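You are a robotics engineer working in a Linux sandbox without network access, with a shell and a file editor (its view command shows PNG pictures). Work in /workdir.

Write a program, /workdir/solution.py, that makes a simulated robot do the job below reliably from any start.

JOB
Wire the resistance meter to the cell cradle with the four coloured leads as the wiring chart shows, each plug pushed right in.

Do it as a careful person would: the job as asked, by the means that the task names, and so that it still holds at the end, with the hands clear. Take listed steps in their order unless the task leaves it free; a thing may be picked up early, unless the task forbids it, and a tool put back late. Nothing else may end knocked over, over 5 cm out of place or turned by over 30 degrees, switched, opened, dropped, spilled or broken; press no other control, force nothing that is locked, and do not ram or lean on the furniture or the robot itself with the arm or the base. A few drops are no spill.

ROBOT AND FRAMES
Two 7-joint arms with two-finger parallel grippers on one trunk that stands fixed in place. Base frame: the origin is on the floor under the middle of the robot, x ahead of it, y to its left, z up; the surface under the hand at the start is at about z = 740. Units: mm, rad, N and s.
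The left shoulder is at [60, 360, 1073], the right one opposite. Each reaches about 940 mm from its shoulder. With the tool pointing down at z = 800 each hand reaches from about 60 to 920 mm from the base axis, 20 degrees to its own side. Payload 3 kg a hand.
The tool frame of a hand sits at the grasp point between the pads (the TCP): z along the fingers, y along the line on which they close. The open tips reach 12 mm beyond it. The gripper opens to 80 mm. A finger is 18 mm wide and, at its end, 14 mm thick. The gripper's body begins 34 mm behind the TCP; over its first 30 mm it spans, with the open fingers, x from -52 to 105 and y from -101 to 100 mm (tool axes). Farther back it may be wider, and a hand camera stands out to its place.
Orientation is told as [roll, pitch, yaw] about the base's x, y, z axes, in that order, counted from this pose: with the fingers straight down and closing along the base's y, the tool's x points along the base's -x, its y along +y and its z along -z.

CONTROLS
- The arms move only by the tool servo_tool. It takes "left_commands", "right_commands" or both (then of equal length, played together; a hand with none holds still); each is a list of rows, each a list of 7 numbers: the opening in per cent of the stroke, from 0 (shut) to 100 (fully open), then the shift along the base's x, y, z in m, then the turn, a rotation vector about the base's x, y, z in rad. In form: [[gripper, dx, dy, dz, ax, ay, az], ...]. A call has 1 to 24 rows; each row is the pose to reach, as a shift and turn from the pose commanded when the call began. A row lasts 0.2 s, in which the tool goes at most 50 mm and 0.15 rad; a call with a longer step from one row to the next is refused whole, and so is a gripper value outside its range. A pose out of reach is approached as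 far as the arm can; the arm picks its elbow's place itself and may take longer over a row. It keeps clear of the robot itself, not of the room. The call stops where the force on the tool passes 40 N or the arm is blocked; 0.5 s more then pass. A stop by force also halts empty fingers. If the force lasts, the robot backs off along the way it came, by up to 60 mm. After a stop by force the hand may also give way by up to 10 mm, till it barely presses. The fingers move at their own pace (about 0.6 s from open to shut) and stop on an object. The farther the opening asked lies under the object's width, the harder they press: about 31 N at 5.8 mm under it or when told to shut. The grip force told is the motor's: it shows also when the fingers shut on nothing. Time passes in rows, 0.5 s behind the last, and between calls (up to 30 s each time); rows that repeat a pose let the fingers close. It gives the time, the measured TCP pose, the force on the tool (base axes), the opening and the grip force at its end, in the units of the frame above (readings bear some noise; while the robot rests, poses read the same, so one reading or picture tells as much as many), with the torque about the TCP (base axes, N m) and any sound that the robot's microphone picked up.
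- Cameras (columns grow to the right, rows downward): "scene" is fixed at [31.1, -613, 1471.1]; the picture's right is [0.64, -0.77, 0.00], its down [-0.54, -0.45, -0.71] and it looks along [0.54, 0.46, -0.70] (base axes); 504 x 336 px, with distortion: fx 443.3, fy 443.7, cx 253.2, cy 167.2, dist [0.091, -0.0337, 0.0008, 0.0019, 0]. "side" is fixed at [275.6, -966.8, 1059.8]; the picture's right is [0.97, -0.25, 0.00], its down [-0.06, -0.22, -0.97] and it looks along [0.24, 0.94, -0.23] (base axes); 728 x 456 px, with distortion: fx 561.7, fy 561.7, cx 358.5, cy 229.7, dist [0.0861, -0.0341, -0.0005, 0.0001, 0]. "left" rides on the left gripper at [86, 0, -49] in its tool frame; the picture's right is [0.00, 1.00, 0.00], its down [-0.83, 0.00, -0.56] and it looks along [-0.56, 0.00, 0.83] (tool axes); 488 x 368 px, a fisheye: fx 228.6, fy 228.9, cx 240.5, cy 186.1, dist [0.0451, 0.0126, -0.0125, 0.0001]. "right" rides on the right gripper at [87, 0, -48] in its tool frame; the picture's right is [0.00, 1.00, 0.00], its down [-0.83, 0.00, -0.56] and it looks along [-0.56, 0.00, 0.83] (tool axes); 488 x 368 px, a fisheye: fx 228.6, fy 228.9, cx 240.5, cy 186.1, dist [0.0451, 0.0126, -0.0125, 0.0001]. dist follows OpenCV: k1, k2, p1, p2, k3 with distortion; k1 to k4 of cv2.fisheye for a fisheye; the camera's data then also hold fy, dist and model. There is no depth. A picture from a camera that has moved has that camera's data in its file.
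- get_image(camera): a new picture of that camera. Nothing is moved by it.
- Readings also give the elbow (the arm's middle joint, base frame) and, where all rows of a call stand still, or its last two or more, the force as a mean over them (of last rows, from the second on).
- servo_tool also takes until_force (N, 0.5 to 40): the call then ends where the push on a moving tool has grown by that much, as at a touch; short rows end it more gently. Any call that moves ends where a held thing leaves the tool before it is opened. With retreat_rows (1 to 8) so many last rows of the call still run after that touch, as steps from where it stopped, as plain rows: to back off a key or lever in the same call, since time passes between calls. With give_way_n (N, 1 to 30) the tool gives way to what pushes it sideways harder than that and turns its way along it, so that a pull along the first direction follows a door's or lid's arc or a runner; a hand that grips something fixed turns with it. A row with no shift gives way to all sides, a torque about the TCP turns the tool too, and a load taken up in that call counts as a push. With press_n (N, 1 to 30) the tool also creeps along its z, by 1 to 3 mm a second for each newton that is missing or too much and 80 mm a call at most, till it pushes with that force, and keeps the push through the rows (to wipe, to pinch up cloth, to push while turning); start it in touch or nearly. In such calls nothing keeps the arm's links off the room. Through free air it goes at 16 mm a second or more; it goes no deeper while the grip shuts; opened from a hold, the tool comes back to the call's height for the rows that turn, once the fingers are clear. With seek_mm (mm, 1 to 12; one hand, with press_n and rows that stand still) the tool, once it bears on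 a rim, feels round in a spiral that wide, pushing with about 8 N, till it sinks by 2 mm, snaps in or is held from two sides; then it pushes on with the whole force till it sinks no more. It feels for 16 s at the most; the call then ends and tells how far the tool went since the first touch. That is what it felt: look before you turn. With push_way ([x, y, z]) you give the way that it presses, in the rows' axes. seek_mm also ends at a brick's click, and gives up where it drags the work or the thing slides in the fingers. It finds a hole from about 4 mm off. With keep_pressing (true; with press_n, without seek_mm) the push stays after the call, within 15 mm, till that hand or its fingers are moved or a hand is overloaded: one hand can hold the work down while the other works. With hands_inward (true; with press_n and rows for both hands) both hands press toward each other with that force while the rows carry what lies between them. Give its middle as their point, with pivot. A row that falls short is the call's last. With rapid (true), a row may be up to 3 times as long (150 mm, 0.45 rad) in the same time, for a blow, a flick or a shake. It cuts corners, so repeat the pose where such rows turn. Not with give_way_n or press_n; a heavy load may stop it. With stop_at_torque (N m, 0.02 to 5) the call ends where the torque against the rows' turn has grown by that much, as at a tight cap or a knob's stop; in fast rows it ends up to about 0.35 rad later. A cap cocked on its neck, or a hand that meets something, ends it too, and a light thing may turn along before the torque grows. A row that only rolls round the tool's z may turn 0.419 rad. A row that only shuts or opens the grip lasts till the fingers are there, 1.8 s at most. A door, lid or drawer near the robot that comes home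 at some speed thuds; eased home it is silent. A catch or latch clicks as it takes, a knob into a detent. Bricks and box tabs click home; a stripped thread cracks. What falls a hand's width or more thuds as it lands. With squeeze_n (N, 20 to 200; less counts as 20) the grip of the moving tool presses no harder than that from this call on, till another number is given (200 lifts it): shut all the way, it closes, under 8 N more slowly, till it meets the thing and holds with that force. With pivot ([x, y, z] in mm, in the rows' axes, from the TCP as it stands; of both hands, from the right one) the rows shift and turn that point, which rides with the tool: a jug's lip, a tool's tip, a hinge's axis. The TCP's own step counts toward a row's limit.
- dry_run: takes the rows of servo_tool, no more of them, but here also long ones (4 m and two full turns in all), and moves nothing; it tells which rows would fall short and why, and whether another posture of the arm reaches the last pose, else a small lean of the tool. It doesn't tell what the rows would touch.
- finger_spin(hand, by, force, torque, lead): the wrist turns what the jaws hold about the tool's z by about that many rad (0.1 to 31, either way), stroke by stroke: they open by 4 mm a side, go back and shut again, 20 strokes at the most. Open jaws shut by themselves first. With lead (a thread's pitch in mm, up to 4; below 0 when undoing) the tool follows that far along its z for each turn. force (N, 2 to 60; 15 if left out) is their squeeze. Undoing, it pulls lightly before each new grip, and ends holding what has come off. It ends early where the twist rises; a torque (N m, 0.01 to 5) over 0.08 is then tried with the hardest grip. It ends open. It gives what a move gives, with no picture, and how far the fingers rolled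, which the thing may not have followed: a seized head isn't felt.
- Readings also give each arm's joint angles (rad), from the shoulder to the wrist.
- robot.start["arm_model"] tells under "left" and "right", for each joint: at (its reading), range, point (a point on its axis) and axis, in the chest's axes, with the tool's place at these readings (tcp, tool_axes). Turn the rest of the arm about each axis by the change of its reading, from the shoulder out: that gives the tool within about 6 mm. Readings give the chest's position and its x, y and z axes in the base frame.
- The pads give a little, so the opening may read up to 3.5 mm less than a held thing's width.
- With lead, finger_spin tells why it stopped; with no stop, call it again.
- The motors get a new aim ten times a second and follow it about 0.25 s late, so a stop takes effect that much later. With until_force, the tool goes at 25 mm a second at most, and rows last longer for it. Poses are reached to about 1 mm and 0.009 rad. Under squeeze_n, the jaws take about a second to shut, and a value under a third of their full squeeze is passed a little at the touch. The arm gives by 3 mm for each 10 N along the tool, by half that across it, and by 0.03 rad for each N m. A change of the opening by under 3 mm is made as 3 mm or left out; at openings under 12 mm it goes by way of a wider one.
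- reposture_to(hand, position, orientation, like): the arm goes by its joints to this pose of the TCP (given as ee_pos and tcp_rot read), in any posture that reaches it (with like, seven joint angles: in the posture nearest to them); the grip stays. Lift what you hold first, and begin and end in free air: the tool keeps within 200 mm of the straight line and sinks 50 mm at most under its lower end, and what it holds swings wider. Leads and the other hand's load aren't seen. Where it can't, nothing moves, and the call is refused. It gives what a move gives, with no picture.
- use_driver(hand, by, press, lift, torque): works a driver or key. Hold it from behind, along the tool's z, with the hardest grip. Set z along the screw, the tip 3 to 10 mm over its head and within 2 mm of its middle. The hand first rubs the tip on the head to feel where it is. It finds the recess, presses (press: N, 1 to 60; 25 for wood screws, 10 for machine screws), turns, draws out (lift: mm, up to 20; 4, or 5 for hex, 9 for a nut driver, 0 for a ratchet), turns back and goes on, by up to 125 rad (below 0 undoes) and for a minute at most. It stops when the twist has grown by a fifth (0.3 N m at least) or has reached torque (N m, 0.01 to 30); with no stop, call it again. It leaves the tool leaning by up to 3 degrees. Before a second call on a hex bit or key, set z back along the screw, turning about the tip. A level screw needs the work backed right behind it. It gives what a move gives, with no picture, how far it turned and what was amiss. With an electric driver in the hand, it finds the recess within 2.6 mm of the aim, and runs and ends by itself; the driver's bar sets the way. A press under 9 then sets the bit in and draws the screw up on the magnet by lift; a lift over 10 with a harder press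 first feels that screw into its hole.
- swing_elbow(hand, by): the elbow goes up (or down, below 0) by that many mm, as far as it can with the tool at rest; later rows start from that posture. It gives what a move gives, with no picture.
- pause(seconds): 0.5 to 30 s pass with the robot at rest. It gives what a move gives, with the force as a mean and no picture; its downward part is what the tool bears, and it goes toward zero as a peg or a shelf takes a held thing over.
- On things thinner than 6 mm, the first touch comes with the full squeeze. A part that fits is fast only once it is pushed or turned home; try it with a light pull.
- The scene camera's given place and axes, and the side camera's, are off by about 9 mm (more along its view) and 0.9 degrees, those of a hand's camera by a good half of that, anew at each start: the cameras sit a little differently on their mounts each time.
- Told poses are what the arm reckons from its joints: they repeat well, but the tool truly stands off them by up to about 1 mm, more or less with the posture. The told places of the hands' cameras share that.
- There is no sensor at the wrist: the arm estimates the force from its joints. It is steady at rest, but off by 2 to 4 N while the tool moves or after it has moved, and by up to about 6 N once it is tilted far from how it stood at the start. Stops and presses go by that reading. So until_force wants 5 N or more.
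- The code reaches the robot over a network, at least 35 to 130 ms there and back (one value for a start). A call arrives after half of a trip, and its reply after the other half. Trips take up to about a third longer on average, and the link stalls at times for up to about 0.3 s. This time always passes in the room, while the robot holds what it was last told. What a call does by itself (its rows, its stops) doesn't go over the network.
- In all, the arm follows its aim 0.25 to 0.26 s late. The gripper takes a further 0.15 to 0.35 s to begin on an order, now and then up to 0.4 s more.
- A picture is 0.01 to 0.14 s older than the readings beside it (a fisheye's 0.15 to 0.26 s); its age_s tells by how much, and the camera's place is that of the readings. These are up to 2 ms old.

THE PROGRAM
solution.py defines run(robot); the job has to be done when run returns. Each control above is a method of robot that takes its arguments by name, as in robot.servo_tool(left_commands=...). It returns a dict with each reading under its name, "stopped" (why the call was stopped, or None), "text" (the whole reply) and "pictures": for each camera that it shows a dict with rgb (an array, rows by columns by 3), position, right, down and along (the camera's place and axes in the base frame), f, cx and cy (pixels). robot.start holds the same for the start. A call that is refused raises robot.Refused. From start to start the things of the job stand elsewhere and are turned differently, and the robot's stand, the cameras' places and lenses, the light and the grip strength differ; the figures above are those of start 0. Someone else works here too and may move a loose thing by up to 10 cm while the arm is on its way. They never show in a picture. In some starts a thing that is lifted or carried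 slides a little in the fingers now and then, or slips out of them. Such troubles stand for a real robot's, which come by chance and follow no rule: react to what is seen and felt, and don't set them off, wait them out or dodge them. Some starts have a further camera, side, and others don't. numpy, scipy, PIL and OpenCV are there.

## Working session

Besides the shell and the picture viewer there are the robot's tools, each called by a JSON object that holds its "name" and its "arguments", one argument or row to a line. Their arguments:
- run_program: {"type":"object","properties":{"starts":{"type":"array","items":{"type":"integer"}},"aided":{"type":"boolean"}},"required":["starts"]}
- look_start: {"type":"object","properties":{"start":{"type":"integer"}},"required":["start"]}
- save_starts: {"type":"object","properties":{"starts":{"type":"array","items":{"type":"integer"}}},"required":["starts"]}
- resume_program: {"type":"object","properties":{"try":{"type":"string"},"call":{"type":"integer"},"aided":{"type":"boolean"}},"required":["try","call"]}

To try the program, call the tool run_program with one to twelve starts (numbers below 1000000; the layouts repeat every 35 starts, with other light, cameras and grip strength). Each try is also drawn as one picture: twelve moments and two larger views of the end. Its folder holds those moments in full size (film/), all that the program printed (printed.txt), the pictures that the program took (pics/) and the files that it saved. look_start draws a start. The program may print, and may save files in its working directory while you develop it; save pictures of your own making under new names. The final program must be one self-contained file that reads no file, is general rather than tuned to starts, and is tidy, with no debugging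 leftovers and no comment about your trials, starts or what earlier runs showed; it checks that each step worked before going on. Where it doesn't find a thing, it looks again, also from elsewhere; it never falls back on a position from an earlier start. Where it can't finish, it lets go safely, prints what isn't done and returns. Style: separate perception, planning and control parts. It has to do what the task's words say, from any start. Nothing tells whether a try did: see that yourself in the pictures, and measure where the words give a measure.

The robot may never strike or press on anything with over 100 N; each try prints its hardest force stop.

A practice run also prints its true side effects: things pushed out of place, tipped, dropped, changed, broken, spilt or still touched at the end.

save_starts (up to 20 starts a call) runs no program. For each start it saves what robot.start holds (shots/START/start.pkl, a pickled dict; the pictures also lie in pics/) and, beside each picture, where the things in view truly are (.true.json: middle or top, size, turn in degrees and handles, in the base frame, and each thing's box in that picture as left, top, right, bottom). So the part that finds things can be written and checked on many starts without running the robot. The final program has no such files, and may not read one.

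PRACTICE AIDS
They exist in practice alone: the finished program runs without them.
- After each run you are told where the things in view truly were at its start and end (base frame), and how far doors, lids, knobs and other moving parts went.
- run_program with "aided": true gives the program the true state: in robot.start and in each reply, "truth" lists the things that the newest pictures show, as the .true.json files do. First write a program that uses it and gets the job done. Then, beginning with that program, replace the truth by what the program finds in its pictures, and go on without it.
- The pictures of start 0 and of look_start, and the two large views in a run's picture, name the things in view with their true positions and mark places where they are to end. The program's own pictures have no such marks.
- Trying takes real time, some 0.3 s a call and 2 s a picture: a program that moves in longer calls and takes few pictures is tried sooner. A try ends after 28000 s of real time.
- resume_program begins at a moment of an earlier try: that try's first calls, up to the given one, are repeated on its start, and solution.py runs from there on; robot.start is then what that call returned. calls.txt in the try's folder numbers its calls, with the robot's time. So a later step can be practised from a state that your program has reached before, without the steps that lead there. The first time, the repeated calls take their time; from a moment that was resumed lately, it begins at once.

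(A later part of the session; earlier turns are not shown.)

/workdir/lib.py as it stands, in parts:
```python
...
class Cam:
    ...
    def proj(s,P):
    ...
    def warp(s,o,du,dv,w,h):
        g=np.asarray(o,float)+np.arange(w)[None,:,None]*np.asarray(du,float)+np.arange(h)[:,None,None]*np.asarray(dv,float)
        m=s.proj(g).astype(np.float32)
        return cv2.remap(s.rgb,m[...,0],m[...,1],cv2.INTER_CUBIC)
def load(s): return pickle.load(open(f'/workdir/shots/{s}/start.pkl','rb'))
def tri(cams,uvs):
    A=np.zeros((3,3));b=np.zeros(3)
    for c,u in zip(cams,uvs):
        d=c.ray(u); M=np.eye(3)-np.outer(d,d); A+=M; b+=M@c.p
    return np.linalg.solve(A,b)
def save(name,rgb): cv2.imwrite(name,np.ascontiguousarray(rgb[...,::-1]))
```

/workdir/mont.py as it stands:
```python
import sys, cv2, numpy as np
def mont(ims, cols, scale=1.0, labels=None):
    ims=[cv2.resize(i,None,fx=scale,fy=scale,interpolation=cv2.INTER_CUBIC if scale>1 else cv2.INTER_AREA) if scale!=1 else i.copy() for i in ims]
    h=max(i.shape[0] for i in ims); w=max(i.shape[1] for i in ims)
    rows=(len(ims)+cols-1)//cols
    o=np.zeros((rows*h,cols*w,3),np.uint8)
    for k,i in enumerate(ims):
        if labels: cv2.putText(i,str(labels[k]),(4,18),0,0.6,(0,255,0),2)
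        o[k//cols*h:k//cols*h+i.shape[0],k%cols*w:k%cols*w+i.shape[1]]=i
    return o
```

View /workdir/v/top.png

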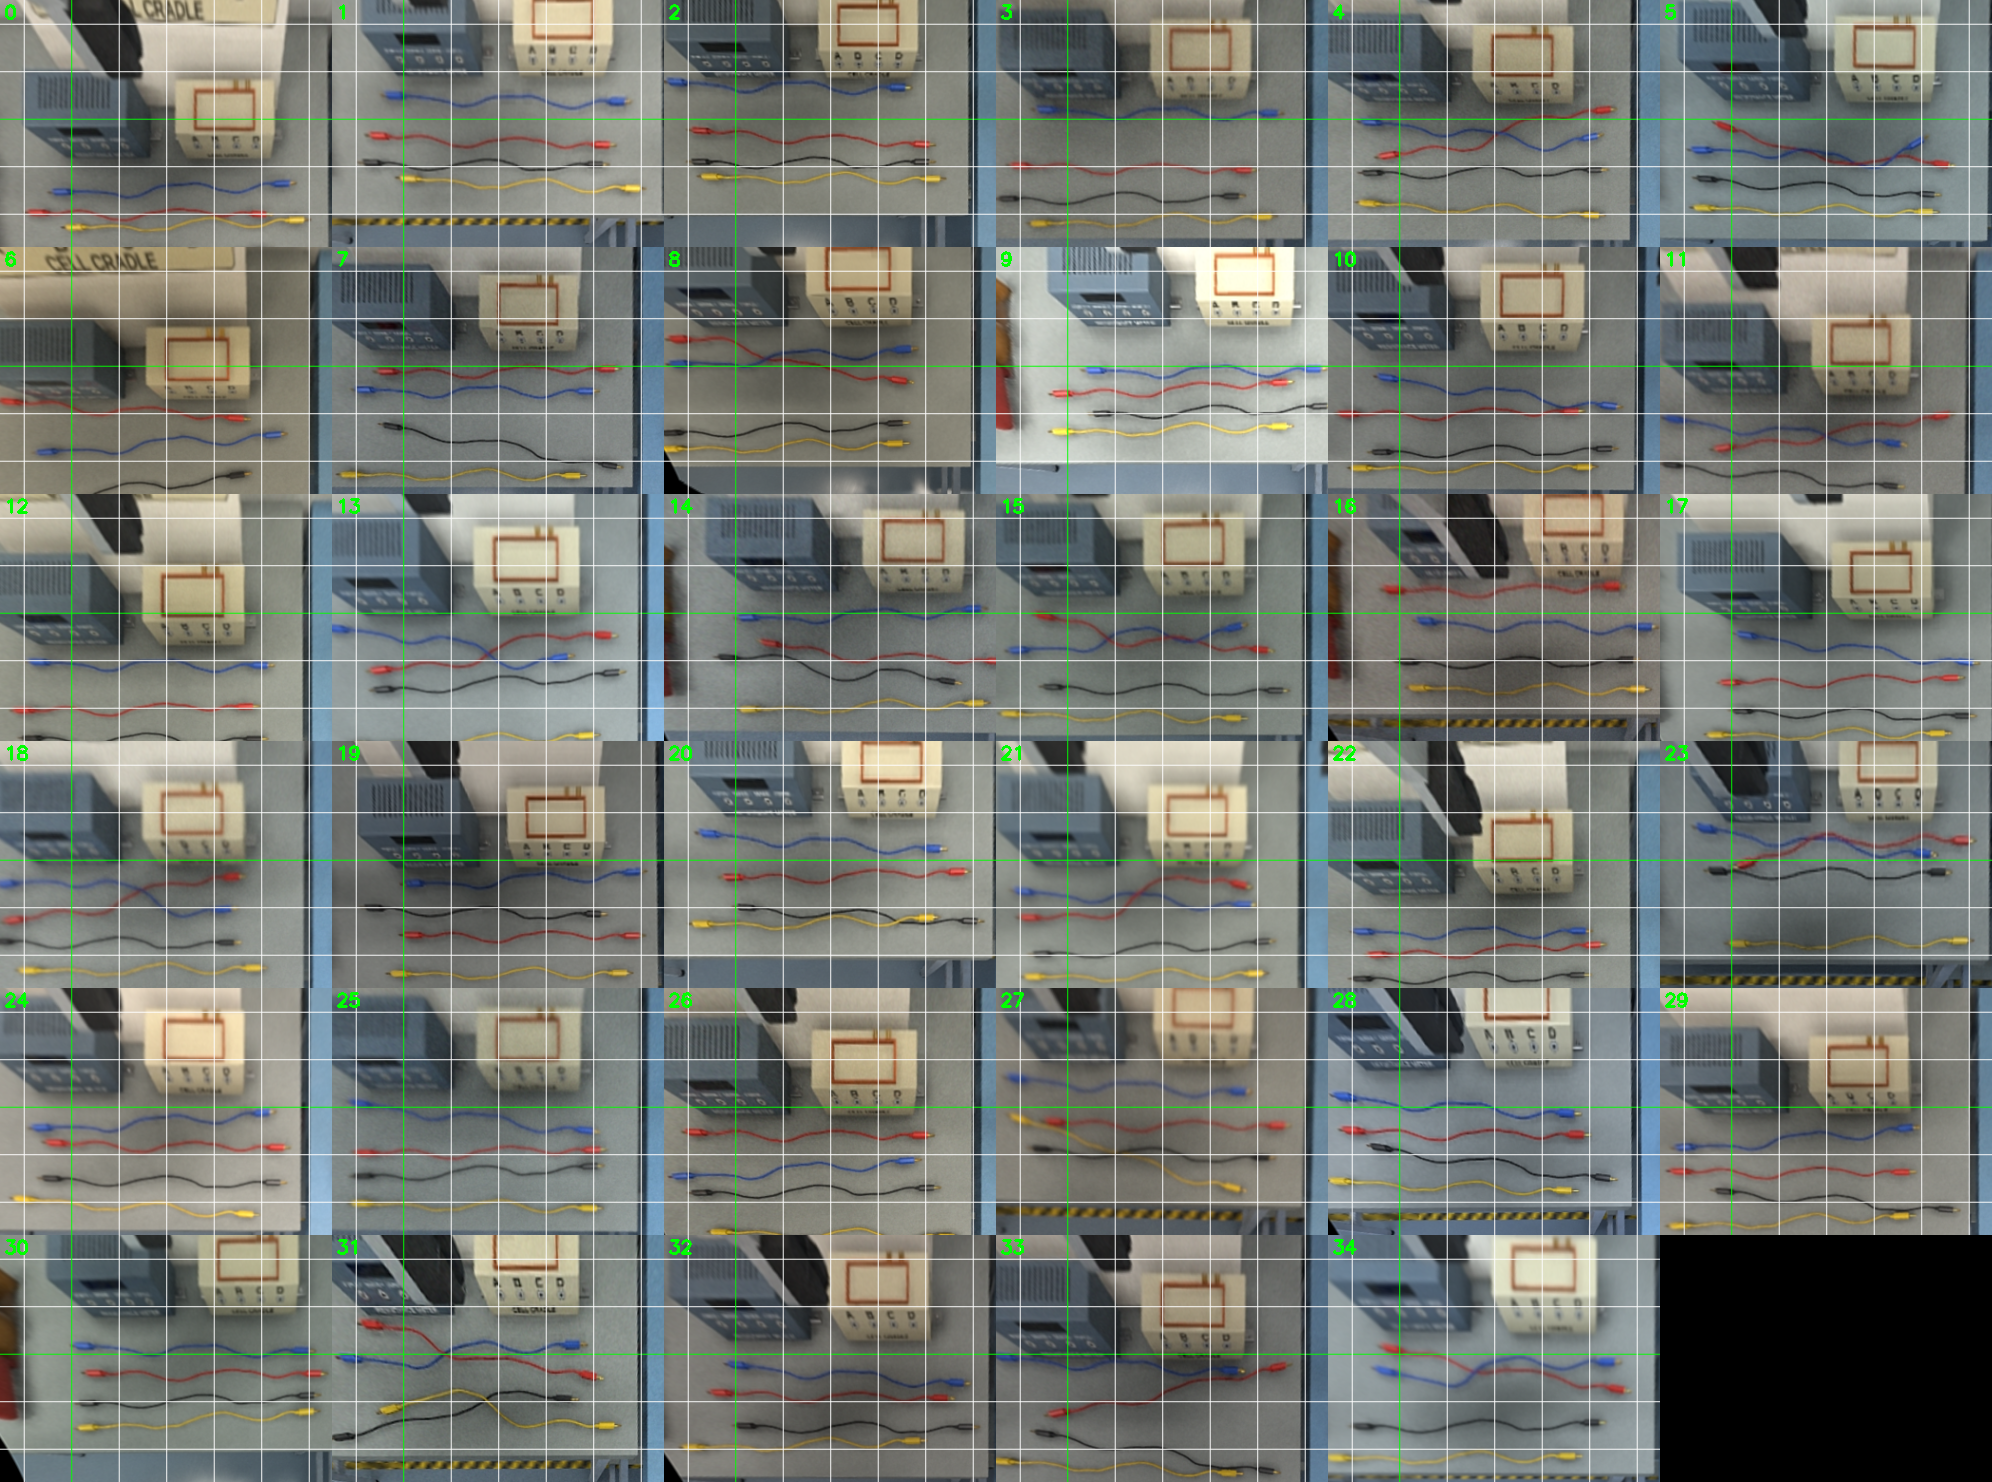

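{"name": "run_program", "arguments": {
  "starts": [0]
}}

```text
start 0: the program ran to its end; ended at 28 s after 31 calls; force stops 0; side effects: none; picture: runs/003_start0/film.png
truly, at the start (base frame, mm): red lead middle [516.0, -161.0, 743.0]; red plug middle [516.0, 73.0, 746.0], turned 180.0 degrees; red plug middle [513.0, -396.0, 746.0], turned 177.0 degrees; yellow lead middle [492.0, -240.0, 743.0]; yellow plug middle [485.0, -6.0, 746.0], turned -4.0 degrees; yellow plug middle [501.0, -473.0, 746.0], turned -178.0 degrees; blue lead middle [567.0, -211.0, 743.0]; blue plug middle [560.0, 24.0, 746.0], turned 2.0 degrees; blue plug middle [578.0, -444.0, 746.0], turned -178.0 degrees; black lead middle [429.0, -167.0, 743.0]; black plug middle [427.0, 67.0, 746.0], turned 1.0 degrees; black plug middle [435.0, -400.0, 746.0], turned -179.0 degrees; red tape gun middle [559.0, 214.0, 769.0], turned 10.0 degrees
truly, at the end (base frame, mm): red lead middle [516.0, -161.0, 743.0]; red plug middle [516.0, 73.0, 746.0], turned 180.0 degrees; red plug middle [513.0, -396.0, 746.0], turned 177.0 degrees; yellow lead middle [492.0, -240.0, 743.0]; yellow plug middle [485.0, -6.0, 746.0], turned -4.0 degrees; yellow plug middle [501.0, -473.0, 746.0], turned -178.0 degrees; blue lead middle [567.0, -211.0, 743.0]; blue plug middle [560.0, 24.0, 746.0], turned 2.0 degrees; blue plug middle [578.0, -444.0, 746.0], turned -178.0 degrees; black lead middle [429.0, -167.0, 743.0]; black plug middle [427.0, 67.0, 746.0], turned 1.0 degrees; black plug middle [435.0, -400.0, 746.0], turned -179.0 degrees; scrap tray middle [480.0, -685.0, 755.0], turned -87.0 degrees; red tape gun middle [559.0, 214.0, 769.0], turned 10.0 degrees; brown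 carton right bottom flap middle [437.0, 415.0, 744.0], turned to -0.0 degrees (shut 90.0, open 0.0); brown carton back bottom flap middle [433.0, 445.0, 751.0], turned to 0.0 degrees (shut 90.0, open 0.0)
truly, parts that move: brown carton right bottom flap turns from 90 (shut) to 0 (open) degrees: -0 at the start, -0 to -0 on the way, -0 at the end; brown carton back bottom flap turns from 90 (shut) to 0 (open) degrees: 0 at the start, 0 to 0 on the way, 0 at the end; brown carton right wall turns from 90 (shut) to 0 (open) degrees: 2 at the start, 2 to 2 on the way, 2 at the end
]
right_grip_width: 80.0
right_gripper_force: 0.1
right_joint angles: [-0.058, -0.552, 0.009, 2.594, 0.005, 1.1, -0.054]
right_elbow: [-34.9, -353.9, 1385.0]
left joints allow a turn about the tool's z of: [4.712, -2.793]
chest position: [-0.1, -0.1, 1073.0]
chest axes: [[1.0, 0.0, 0.0001], [0.0, 1.0, 0.0001], [-0.0001, -0.0001, 1.0]]
right [560, -310, 900] [0, 0, 0] 1 [559.7, -309.9, 899.7] [-0.002, 0.002, 0.002] [0.002, 0.145, 0.096, 2.388, -0.024, 0.614, 0.117] []
right [560, -310, 830] [0, 0, 0] 1 [560.0, -309.9, 831.3] [0.0, 0.0, 0.0] [0.01, 0.311, 0.082, 2.386, -0.058, 0.447, 0.14] []
right [570, -310, 790] [0, -0.2, 0] 1 [570.3, -310.5, 789.1] [-0.002, -0.201, 0.0] [0.099, 0.435, -0.021, 2.447, -0.143, 0.059, 0.223] []
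right [570, -260, 790] [0, -0.2, -0.5] 1 [570.4, -260.7, 790.0] [0.005, -0.206, -0.504] [0.557, 0.466, -0.318, 2.403, -0.002, 0.141, 0.787] []
right [560, -200, 900] [0, -0.3, 0] 2 [560.5, -200.7, 900.1] [0.007, -0.297, -0.005] [0.613, 0.155, -0.307, 2.496, -0.187, 0.216, 0.497] []
right [560, -110, 830] [0, 0, 0] 1 [559.9, -109.2, 830.0] [-0.002, 0.002, 0.002] [0.567, 0.429, -0.098, 2.182, 0.077, 0.538, 0.41] []
right [570, -110, 790] [0, -0.2, 0] 1 [570.8, -110.7, 789.8] [0.003, -0.201, -0.007] [0.66, 0.531, -0.185, 2.248, -0.007, 0.192, 0.524] []
right [570, -150, 790] [0, -0.2, 0.5] 1 [569.3, -150.0, 790.4] [0.0, -0.203, 0.506] [0.269, 0.494, 0.098, 2.323, -0.117, 0.127, -0.044] []
right [600, -200, 1000] [0, -0.8, 0] 3 [599.7, -200.5, 999.7] [0.0, -0.801, 0.002] [1.717, 0.305, -1.351, 2.58, 0.204, -0.244, 0.274] []
right [435, -400, 850] [0, 0, -1.57] 1 [435.1, -399.9, 850.1] [0.0, 0.003, -1.572] [1.531, 0.288, -1.487, 2.756, 0.705, 0.461, 0.967] []
right [435, -400, 775] [0, 0, -1.57] 1 [434.6, -399.8, 775.2] [0.003, -0.007, -1.57] [0.883, 0.442, -0.75, 2.66, 1.112, 0.323, 0.663] []
right [435, -400, 775] [0, 0, 0] 1 [435.3, -400.6, 775.2] [-0.003, 0.0, 0.005] [0.604, 0.353, -0.517, 2.69, 0.871, 0.22, -0.749] []
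right [435, -400, 900] [0, 0, 0] 1 [435.6, -400.0, 899.6] [-0.002, 0.002, -0.002] [0.859, -0.312, -1.058, 2.77, -0.506, 0.592, 0.257] []
taken ['stopped', 'text', 'taken', 'pictures']
{'stopped': None, 'text': 'right hand would fall short: row 1 (row 1: the arm is stretched; short by 150.0 mm and 0.0 rad; no clear posture reaches the last pose from here)', 'right hand would fall short': 'row 1 (row 1: the arm is stretched; short by 150.0 mm and 0.0 rad; no clear posture reaches the last pose from here)', 'pictures': {}}
```

```bash
cd /workdir; ls runs/003_start0 runs/003_start0/pics | head -50; cat runs/003_start0/calls.txt | head -8; python3 -c "
from lib import *
from mont import mont
L=pickle.load(open('runs/003_start0/log.pkl','rb'))
ims=[r['pictures']['right']['rgb'] for r in L]
save('v/a.png',mont(ims[:12],4,1,list(range(12))))
save('v/b.png',mont([ims[2],ims[6],ims[3],ims[10]],2,2))
"
```

```text
runs/003_start0:
calls.txt
film
film.png
log.pkl
pics
printed.txt
solution.py

runs/003_start0/pics:
000_left.json
000_left.png
000_right.json
000_right.png
000_scene.json
000_scene.png
000_side.json
000_side.png
003_right.json
003_right.png
005_right.json
005_right.png
008_right.json
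008_right.png
010_right.json
010_right.png
013_right.json
013_right.png
016_right.json
016_right.png
018_right.json
018_right.png
020_right.json
020_right.png
025_right.json
025_right.png
028_right.json
028_right.png
030_right.json
030_right.png
032_right.json
032_right.png
035_right.json
035_right.png
1 2.0 s servo_tool
2 3.9 s servo_tool
3 4.0 s get_image
4 4.9 s servo_tool
5 5.0 s get_image
6 6.0 s servo_tool
7 6.0 s get_image
8 7.6 s servo_tool
```

View /workdir/v/a.png

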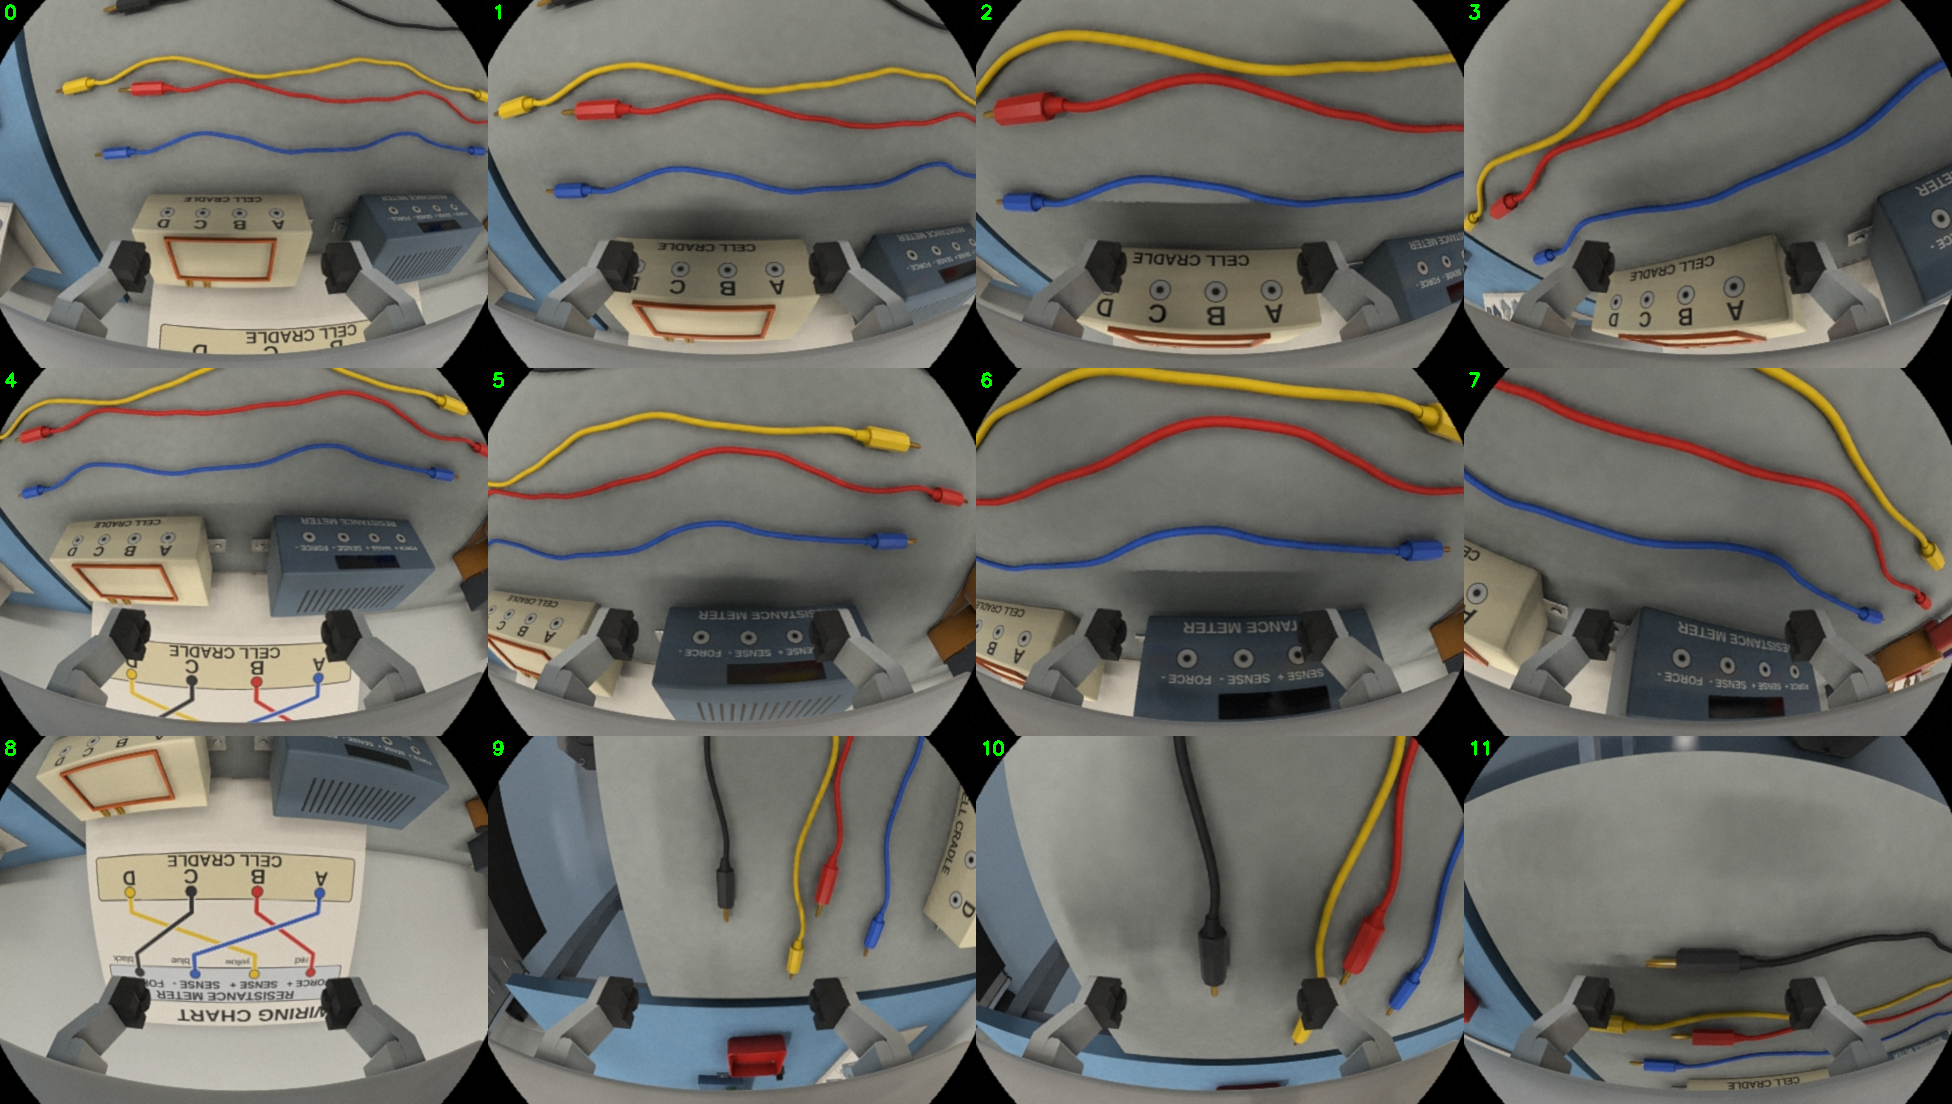

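View /workdir/v/b.png

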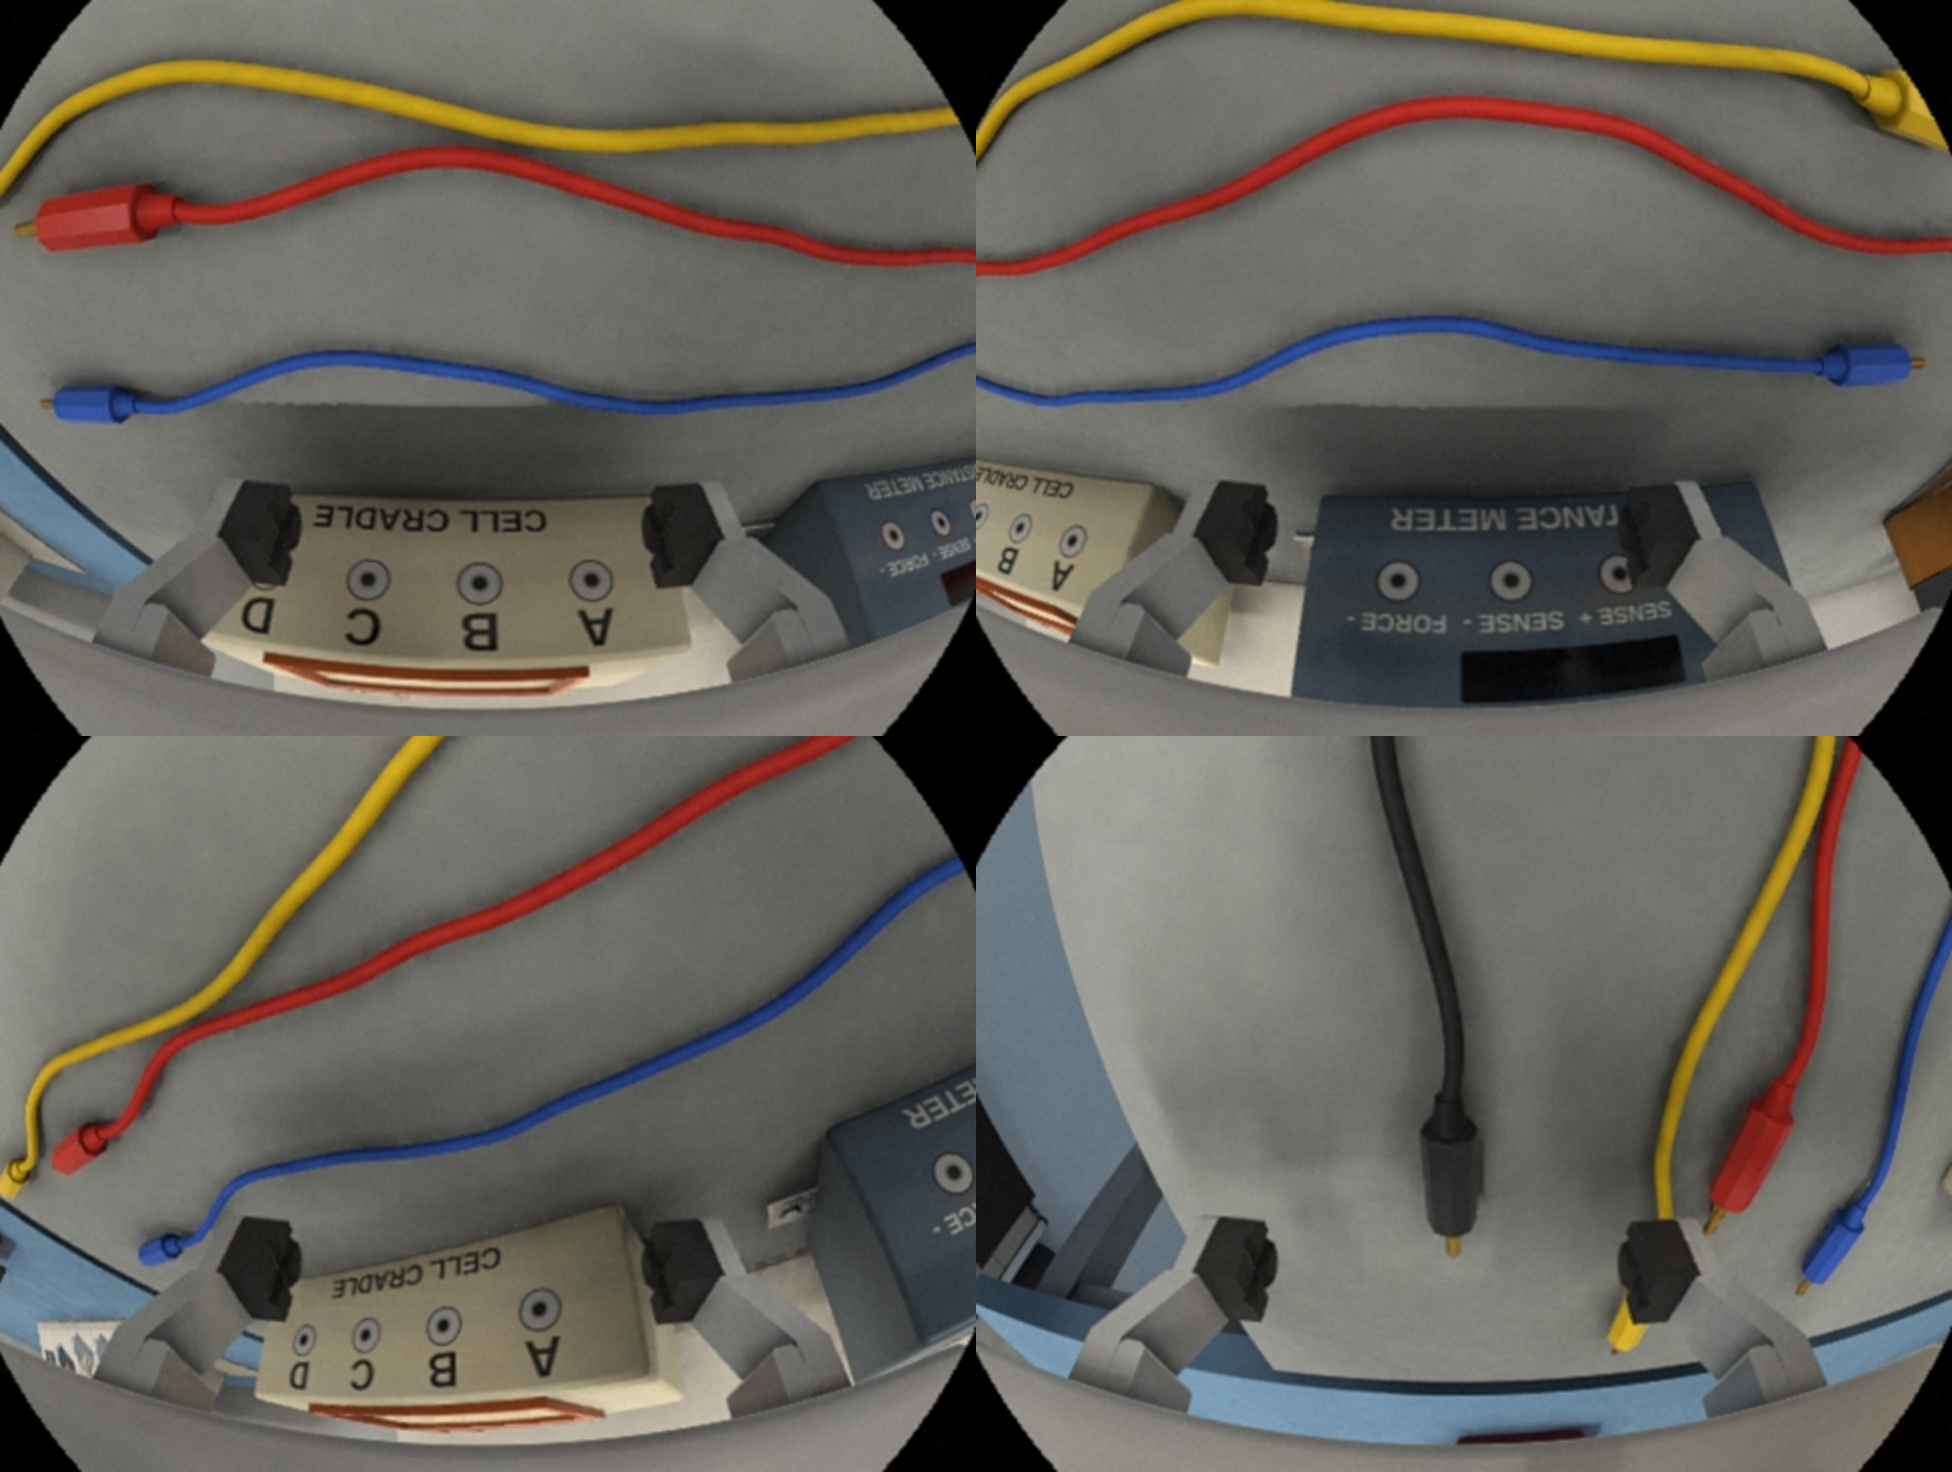

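```bash
cd /workdir; cat > t1.py <<'E'
from lib import *
from mont import mont
from scipy.optimize import least_squares
L=pickle.load(open('runs/003_start0/log.pkl','rb'))
C=[Cam(r['pictures']['right']) for r in L]
def ref(c,uv):
    g=c.rgb.astype(float).mean(2); u,v=uv
    for _ in range(3):
        a,b=int(round(u)),int(round(v)); w=g[b-4:b+5,a-4:a+5]
        yy,xx=np.mgrid[b-4:b+5,a-4:a+5]
        m=np.clip((w.min()+np.percentile(w,70))/2-w,0,None)*(np.hypot(xx-u,yy-v)<3.6)
        u,v=(m*xx).sum()/m.sum(),(m*yy).sum()/m.sum()
    return u,v
obs={'A':{0:(277,213),1:(287,269),2:(295,290),3:(270,287),4:(166,170)},'B':{0:(239,213),1:(239,270),2:(240,291),3:(221,295),4:(134,170)},'C':{0:(202,212),1:(192,269),2:(184,289),3:(182,299),4:(104,171)},'D':{0:(167,212),3:(151,301),4:(77,172)},
'F-':{4:(309,169),5:(213,269),6:(211,290),7:(218,290),0:(391,209)},'S-':{4:(343,169),5:(260,269),6:(267,290),7:(263,296),0:(417,209)},'S+':{4:(374,170),5:(306,268),7:(300,301),0:(437,208)},'F+':{4:(401,170),7:(331,303),0:(454,207)}}
O={k:{i:ref(C[i],u) for i,u in o.items()} for k,o in obs.items()}
P0=np.array([tri([C[i] for i in o],list(o.values())) for o in O.values()]); print(P0.round(1))
import copy
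def cam(i,x):
    c=copy.copy(C[i]); c.p=c.p+c.R@x[:3]; c.R=c.R@Rot.from_rotvec(x[3:6]).as_matrix(); return c
def res(x):
    P=x[6:].reshape(-1,3); r=[]
    for k,o in enumerate(O.values()):
        for i,u in o.items(): r+=list((cam(i,x).proj(P[k])-u)/0.3)
    return np.r_[r,x[:3]/4,x[3:6]/0.008]
s=least_squares(res,np.r_[np.zeros(6),P0.ravel()]); print(s.x[:6],s.x[6:].reshape(-1,3).round(2),np.std(s.fun)*0.3, np.sqrt(np.diag(np.linalg.inv(s.jac.T@s.jac))).round(3))
x=s.x; X=x[6]
pickle.dump(x,open('x0.pkl','wb'))
ims=[cam(i,x).warp([X,y0,840],[0,-.25,0],[0,0,-.25],800,420) for i,y0 in [(0,-220),(2,-220),(5,10),(6,10)]]
for im in ims:
    for k in range(0,420,40): cv2.line(im,(0,k),(15,k),(255,0,0),1)
    for k in range(0,800,40): cv2.line(im,(k,0),(k,15),(255,0,0),1)
im=cam(11,x).warp([455,-360,746.3],[0,-.1,0],[-.1,0,0],800,420)
im2=cam(9,x).warp([455,-360,746.3],[0,-.1,0],[-.1,0,0],800,420)
for i in (im,im2):
  for k in range(0,800,100): cv2.line(i,(k,0),(k,15),(255,0,0),1)
  for k in range(0,420,100): cv2.line(i,(0,k),(15,k),(255,0,0),1)
save('v/a.png',mont(ims+[im,im2],2))
E
python3 t1.py
```

```text
[[ 627.4 -271.6  768.5]
 [ 627.8 -310.2  768.2]
 [ 628.2 -349.   767.9]
 [ 628.8 -388.6  766.1]
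 [ 625.5 -131.2  769.9]
 [ 624.   -93.5  770.5]
 [ 622.3  -56.9  771.5]
 [ 619.8  -23.9  772.9]]
[ 6.33900337e+00  6.87689801e+00  4.67618516e+00 -1.40455090e-02
 -3.88360855e-03  2.94604555e-03] [[ 634.76 -267.11  773.54]
 [ 634.96 -305.02  773.44]
 [ 635.28 -343.11  773.24]
 [ 635.17 -381.44  772.78]
 [ 635.29 -124.78  772.99]
 [ 633.99  -86.95  773.6 ]
 [ 633.23  -49.55  773.9 ]
 [ 632.42  -13.36  774.23]] 0.5269774445873865 [4.460e-01 9.030e-01 4.970e-01 3.000e-03 1.000e-03 1.000e-03 3.270e-01
 5.080e-01 7.900e-01 3.550e-01 5.130e-01 7.870e-01 4.030e-01 5.250e-01
 7.880e-01 5.070e-01 6.950e-01 8.470e-01 3.510e-01 5.160e-01 7.790e-01
 3.830e-01 5.160e-01 7.980e-01 4.840e-01 5.940e-01 8.390e-01 7.720e-01
 1.058e+00 8.400e-01]
```

View /workdir/v/a.png

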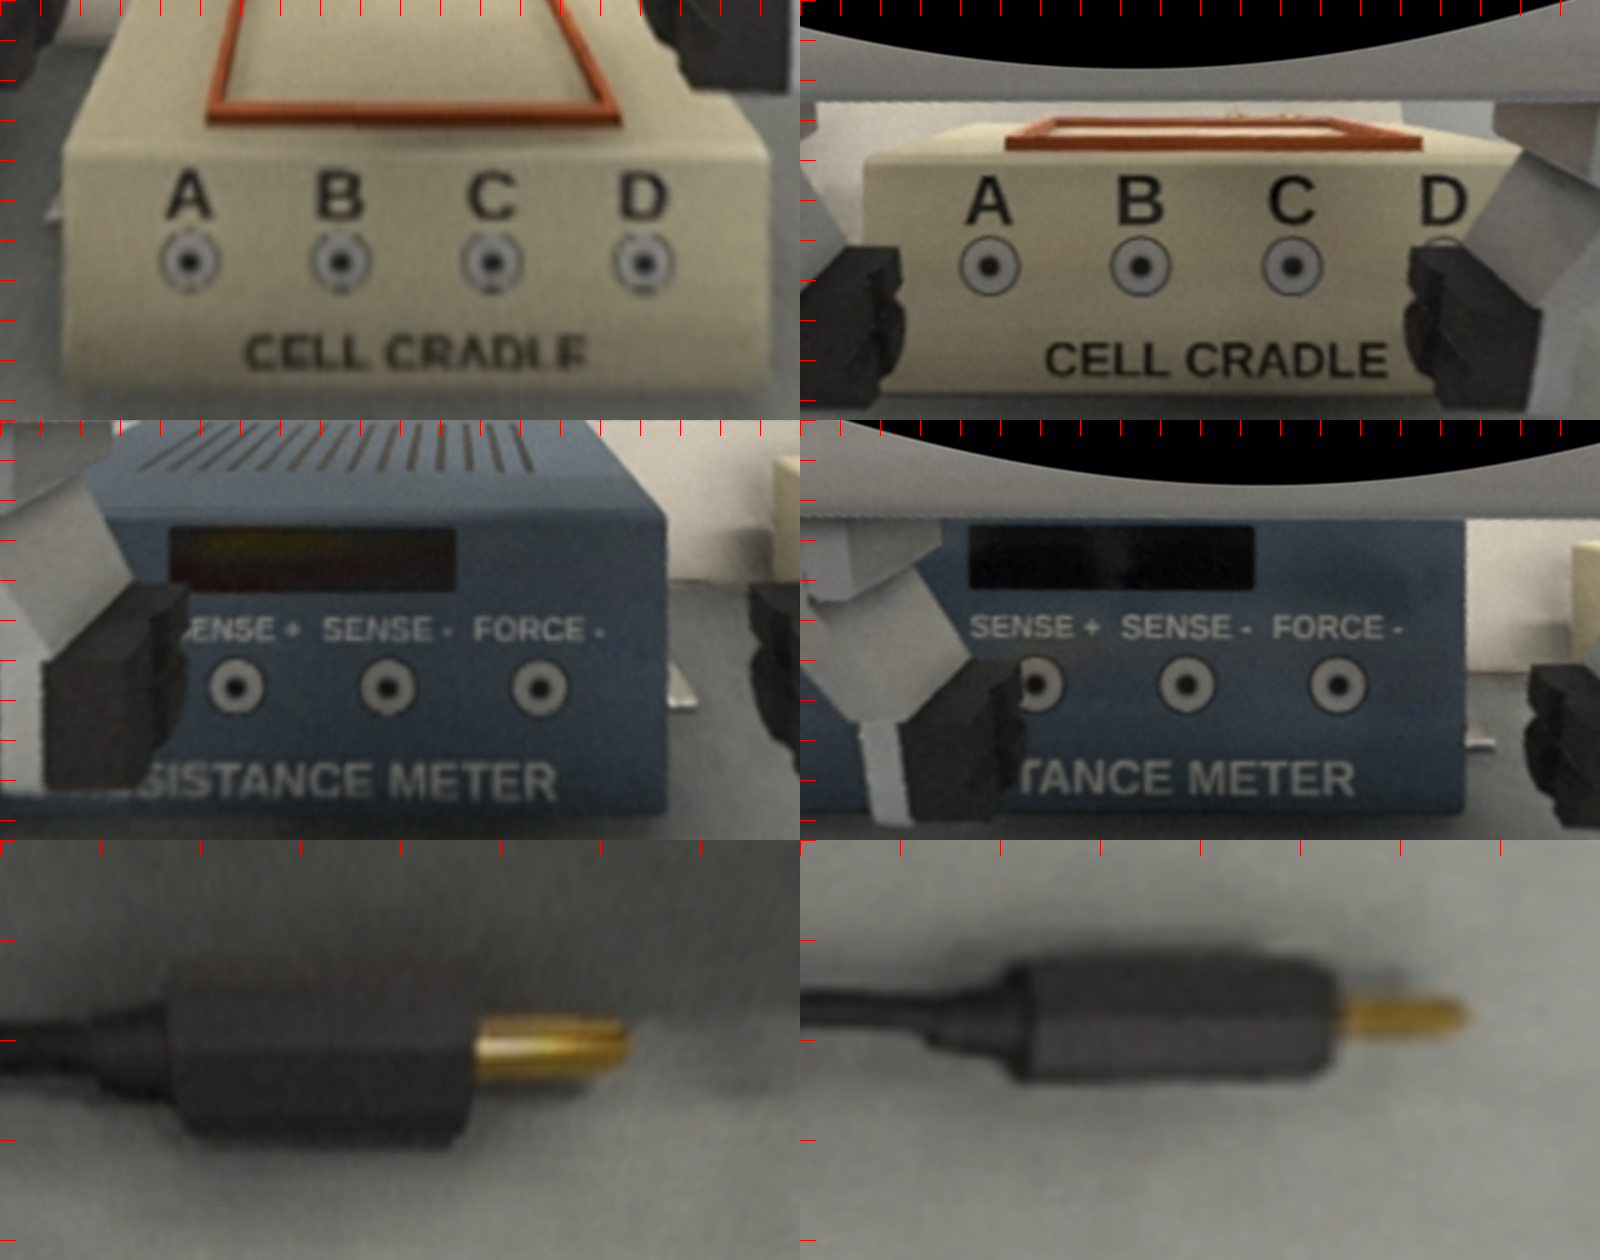

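```bash
cd /workdir; cat > exp_head.py <<'E'
import numpy as np, pickle
from scipy.spatial.transform import Rotation as Rot
R0=np.diag([-1.,1,-1])
def tool_R(rpy): return Rot.from_euler('xyz',rpy).as_matrix()@R0
class X:
    def __init__(s,robot):
        s.robot=robot; s.r=robot.start; s.log=[]; s.g={'left':100,'right':100}
        if 'left_ee_pos' not in s.r or 'right_ee_pos' not in s.r: s.r=robot.pause(seconds=0.5)
    def show(s,h,tag=''):
        r=s.r; print(tag,h,r[h+'_ee_pos'],r[h+'_tcp_rot'],'F',r[h+'_ft_force'],'w',r[h+'_grip_width'],r[h+'_gripper_force'],r['stopped'] or '', r.get('sound',''))
    def move(s,h,p,rpy,g=None,step=30,tol=0.6,its=6,**kw):
        if g is not None: s.g[h]=g
        for it in range(its):
            r=s.r; p0=np.array(r[h+'_ee_pos']); Rm=tool_R(r[h+'_tcp_rot'])
            d=np.array(p)-p0; w=Rot.from_matrix(tool_R(rpy)@Rm.T).as_rotvec()
            if it and np.linalg.norm(d)<tol and np.linalg.norm(w)<0.01: break
            n=max(1,int(np.ceil(max(np.linalg.norm(d)/step,np.linalg.norm(w)/0.12))))
            rows=[[s.g[h],*(d*k/n/1000),*(w*k/n)] for k in range(1,min(n,22)+1)]
            rows+=[rows[-1]]*2
            s.r=s.robot.servo_tool(**{h+'_commands':rows},**kw)
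            if s.r['stopped']: break
        s.show(h,'move%d'%it)
    def rel(s,h,d,n=1,hold=2,**kw):
        d=np.array(d,float); rows=[[s.g[h],*(d*k/n/1000),0,0,0] for k in range(1,n+1)]; rows+=[rows[-1]]*hold
        s.r=s.robot.servo_tool(**{h+'_commands':rows},**kw); s.show(h,'rel %s'%d)
    def grip(s,h,g,**kw):
        s.g[h]=g; s.r=s.robot.servo_tool(**{h+'_commands':[[g,0,0,0,0,0,0]]*3},**kw); s.show(h,'grip')
    def snap(s,c):
        r=s.robot.get_image(camera=c); p=r['pictures'][c]; p['cam']=c; p['r']={k:v for k,v in s.r.items() if k not in('pictures',)}; s.log.append(p); pickle.dump(s.log,open('log.pkl','wb')); return p
E
cat exp_head.py > solution.py; cat >> solution.py <<'E'
def run(robot):
    x=X(robot)
    x.move('right',[450,-200,900],[0,0,0],g=30)
    x.move('left',[450,70,900],[-0.0,0,-1.57]); x.snap('left')
    x.move('left',[450,70,1000],[-0.9,0,0]); x.snap('left'); x.snap('side')
    x.move('right',[330,-480,950],[0,0,0],g=30); x.snap('side')
    x.move('right',[330,-480,950],[0,0,1.57],g=30); x.snap('side')
    x.move('right',[330,-480,950],[0,0,-1.57],g=30); x.snap('side')
    x.move('left',[450,200,1000],[0,0,0])
    t=-0.3
    x.move('right',[435,-396,800],[0,t,-1.56],g=35); x.snap('right')
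    x.move('right',[435,-394,756],[0,t,-1.56],step=10); x.snap('right'); x.snap('side')
    x.grip('right',0); x.snap('right'); x.snap('side')
    x.rel('right',[0,0,60],4); x.snap('right'); x.snap('side')
    x.move('right',[560,-343,800],[0,t,0]); x.snap('right'); x.snap('side')
    x.move('right',[592,-343,782.7],[0,t,0]); x.snap('right'); x.snap('side')
    for k in range(10):
        x.rel('right',[3,0,0],2)
        if x.r['stopped'] or abs(x.r['right_ft_force'][0])>22: break
    print(x.r['text'])
    x.snap('right'); x.snap('side')
E
```

```text
(no output)
```

{"name": "run_program", "arguments": {
  "starts": [0]
}}

```text
start 0: the program ran to its end; ended at 71 s after 71 calls; force stops 0; side effects: none; picture: runs/004_start0/film.png
truly, at the start (base frame, mm): red lead middle [516.0, -161.0, 743.0]; red plug middle [516.0, 73.0, 746.0], turned 180.0 degrees; red plug middle [513.0, -396.0, 746.0], turned 177.0 degrees; yellow lead middle [492.0, -240.0, 743.0]; yellow plug middle [485.0, -6.0, 746.0], turned -4.0 degrees; yellow plug middle [501.0, -473.0, 746.0], turned -178.0 degrees; blue lead middle [567.0, -211.0, 743.0]; blue plug middle [560.0, 24.0, 746.0], turned 2.0 degrees; blue plug middle [578.0, -444.0, 746.0], turned -178.0 degrees; black lead middle [429.0, -167.0, 743.0]; black plug middle [427.0, 67.0, 746.0], turned 1.0 degrees; black plug middle [435.0, -400.0, 746.0], turned -179.0 degrees; red tape gun middle [559.0, 214.0, 769.0], turned 10.0 degrees
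truly, at the end (base frame, mm): red lead middle [516.0, -161.0, 743.0]; red plug middle [516.0, 73.0, 746.0], turned 180.0 degrees; red plug middle [513.0, -396.0, 746.0], turned 177.0 degrees; yellow lead middle [492.0, -240.0, 743.0]; yellow plug middle [485.0, -6.0, 746.0], turned -4.0 degrees; yellow plug middle [501.0, -473.0, 746.0], turned -178.0 degrees; blue lead middle [567.0, -211.0, 743.0]; blue plug middle [560.0, 24.0, 746.0], turned 2.0 degrees; blue plug middle [578.0, -444.0, 746.0], turned -178.0 degrees; black lead middle [429.0, -167.0, 743.0]; black plug middle [427.0, 67.0, 746.0], turned 1.0 degrees; black plug middle [435.0, -400.0, 746.0], turned -179.0 degrees; red tape gun middle [559.0, 214.0, 769.0], turned 10.0 degrees; brown carton right bottom flap middle [437.0, 415.0, 744.0], turned to -0.0 degrees (shut 90.0, open 0.0); scrap tray middle [480.0, -685.0, 755.0], turned -87.0 degrees; brown carton right wall middle [520.0, 415.0, 744.0], turned to 2.0 degrees (shut 90.0, open 0.0)
truly, parts that move: brown carton right bottom flap turns from 90 (shut) to 0 (open) degrees: -0 at the start, -0 to -0 on the way, -0 at the end; brown carton right wall turns from 90 (shut) to 0 (open) degrees: 2 at the start, 2 to 2 on the way, 2 at the end; brown carton back bottom flap turns from 90 (shut) to 0 (open) degrees: 0 at the start, 0 to 0 on the way, 0 at the end
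w 24.1 0.1  
move3 left [450.1, 200.1, 1000.1] [0.002, 0.007, -0.004] F [-0.1, 0.7, 1.0] w 80.0 0.1  
move5 right [349.3, -462.3, 925.1] [0.01, -0.058, -2.007] F [1.6, 0.1, 2.0] w 28.1 0.2  
move5 right [349.3, -462.3, 925.1] [0.01, -0.058, -2.007] F [1.8, -0.1, 1.8] w 28.1 0.0  
grip right [349.3, -462.3, 925.1] [0.01, -0.058, -2.007] F [1.8, 0.0, 1.9] w 0.0 24.5  
rel [ 0.  0. 60.] right [349.3, -462.3, 985.9] [0.01, -0.058, -2.007] F [1.1, -0.2, 0.2] w 0.0 23.8  
move5 right [365.7, -446.7, 975.1] [0.017, -0.082, -1.911] F [1.4, -0.2, 0.1] w 0.0 24.2  
move5 right [378.5, -433.8, 967.8] [0.023, -0.106, -1.854] F [0.9, -1.3, 0.8] w 0.0 24.2  
rel [3. 0. 0.] right [380.2, -434.0, 966.8] [0.023, -0.106, -1.854] F [1.5, 1.0, 0.2] w 0.0 24.1  
rel [3. 0. 0.] right [384.4, -433.4, 966.8] [0.023, -0.106, -1.854] F [1.0, 0.6, 1.0] w 0.0 23.6  
rel [3. 0. 0.] right [386.5, -433.6, 966.8] [0.023, -0.106, -1.854] F [0.8, 0.2, 1.4] w 0.0 24.0  
rel [3. 0. 0.] right [390.2, -433.6, 966.9] [0.023, -0.106, -1.854] F [1.8, 1.5, -0.4] w 0.0 23.7  
rel [3. 0. 0.] right [393.0, -433.8, 967.2] [0.023, -0.106, -1.854] F [1.0, -0.8, 1.3] w 0.0 24.1  
rel [3. 0. 0.] right [396.1, -433.2, 967.2] [0.023, -0.106, -1.854] F [-1.4, -1.6, 0.3] w 0.0 23.9  
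rel [3. 0. 0.] right [398.7, -433.3, 967.0] [0.023, -0.106, -1.854] F [-0.3, 0.1, -0.5] w 0.0 23.7  
rel [3. 0. 0.] right [402.0, -433.4, 967.2] [0.023, -0.106, -1.854] F [0.6, 0.2, 0.1] w 0.0 23.6  
rel [3. 0. 0.] right [404.5, -433.4, 967.5] [0.023, -0.106, -1.854] F [1.2, 1.8, 0.1] w 0.0 23.7  
rel [3. 0. 0.] right [407.8, -433.8, 967.5] [0.023, -0.106, -1.854] F [1.3, 1.1, -0.1] w 0.0 23.8  
clock: 70.7
left_ee_pos: [450.0, 200.0, 1000.1]
left_tcp_rot: [0.002, 0.007, -0.004]
left_ft_force: [-0.7, -1.2, 0.7]
left_mean force: [-0.64, -1.17, 0.7]
left_wrist_torque: [0.19, -0.08, 0.17]
left_grip_width: 80.0
left_gripper_force: 0.1
left_joint angles: [0.168, -0.286, 0.222, 2.571, 0.084, 0.859, 0.323]
left_elbow: [44.9, 344.1, 1399.0]
right_ee_pos: [407.8, -433.8, 967.5]
right_tcp_rot: [0.023, -0.106, -1.854]
right_ft_force: [1.3, 1.1, -0.1]
right_mean force: [1.27, 1.24, -0.27]
right_wrist_torque: [-0.19, 0.13, 0.08]
right_grip_width: 0.0
right_gripper_force: 23.8
right_joint angles: [1.251, -1.653, -1.232, 2.681, -1.374, 1.876, -3.641]
right_elbow: [35.1, -685.9, 1074.1]
right joints allow a turn about the tool's z of: [6.283, 0.0]
chest position: [0.0, 0.0, 1073.0]
chest axes: [[1.0, 0.0, 0.0], [0.0, 1.0, 0.0], [0.0, 0.0, 1.0]]
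```

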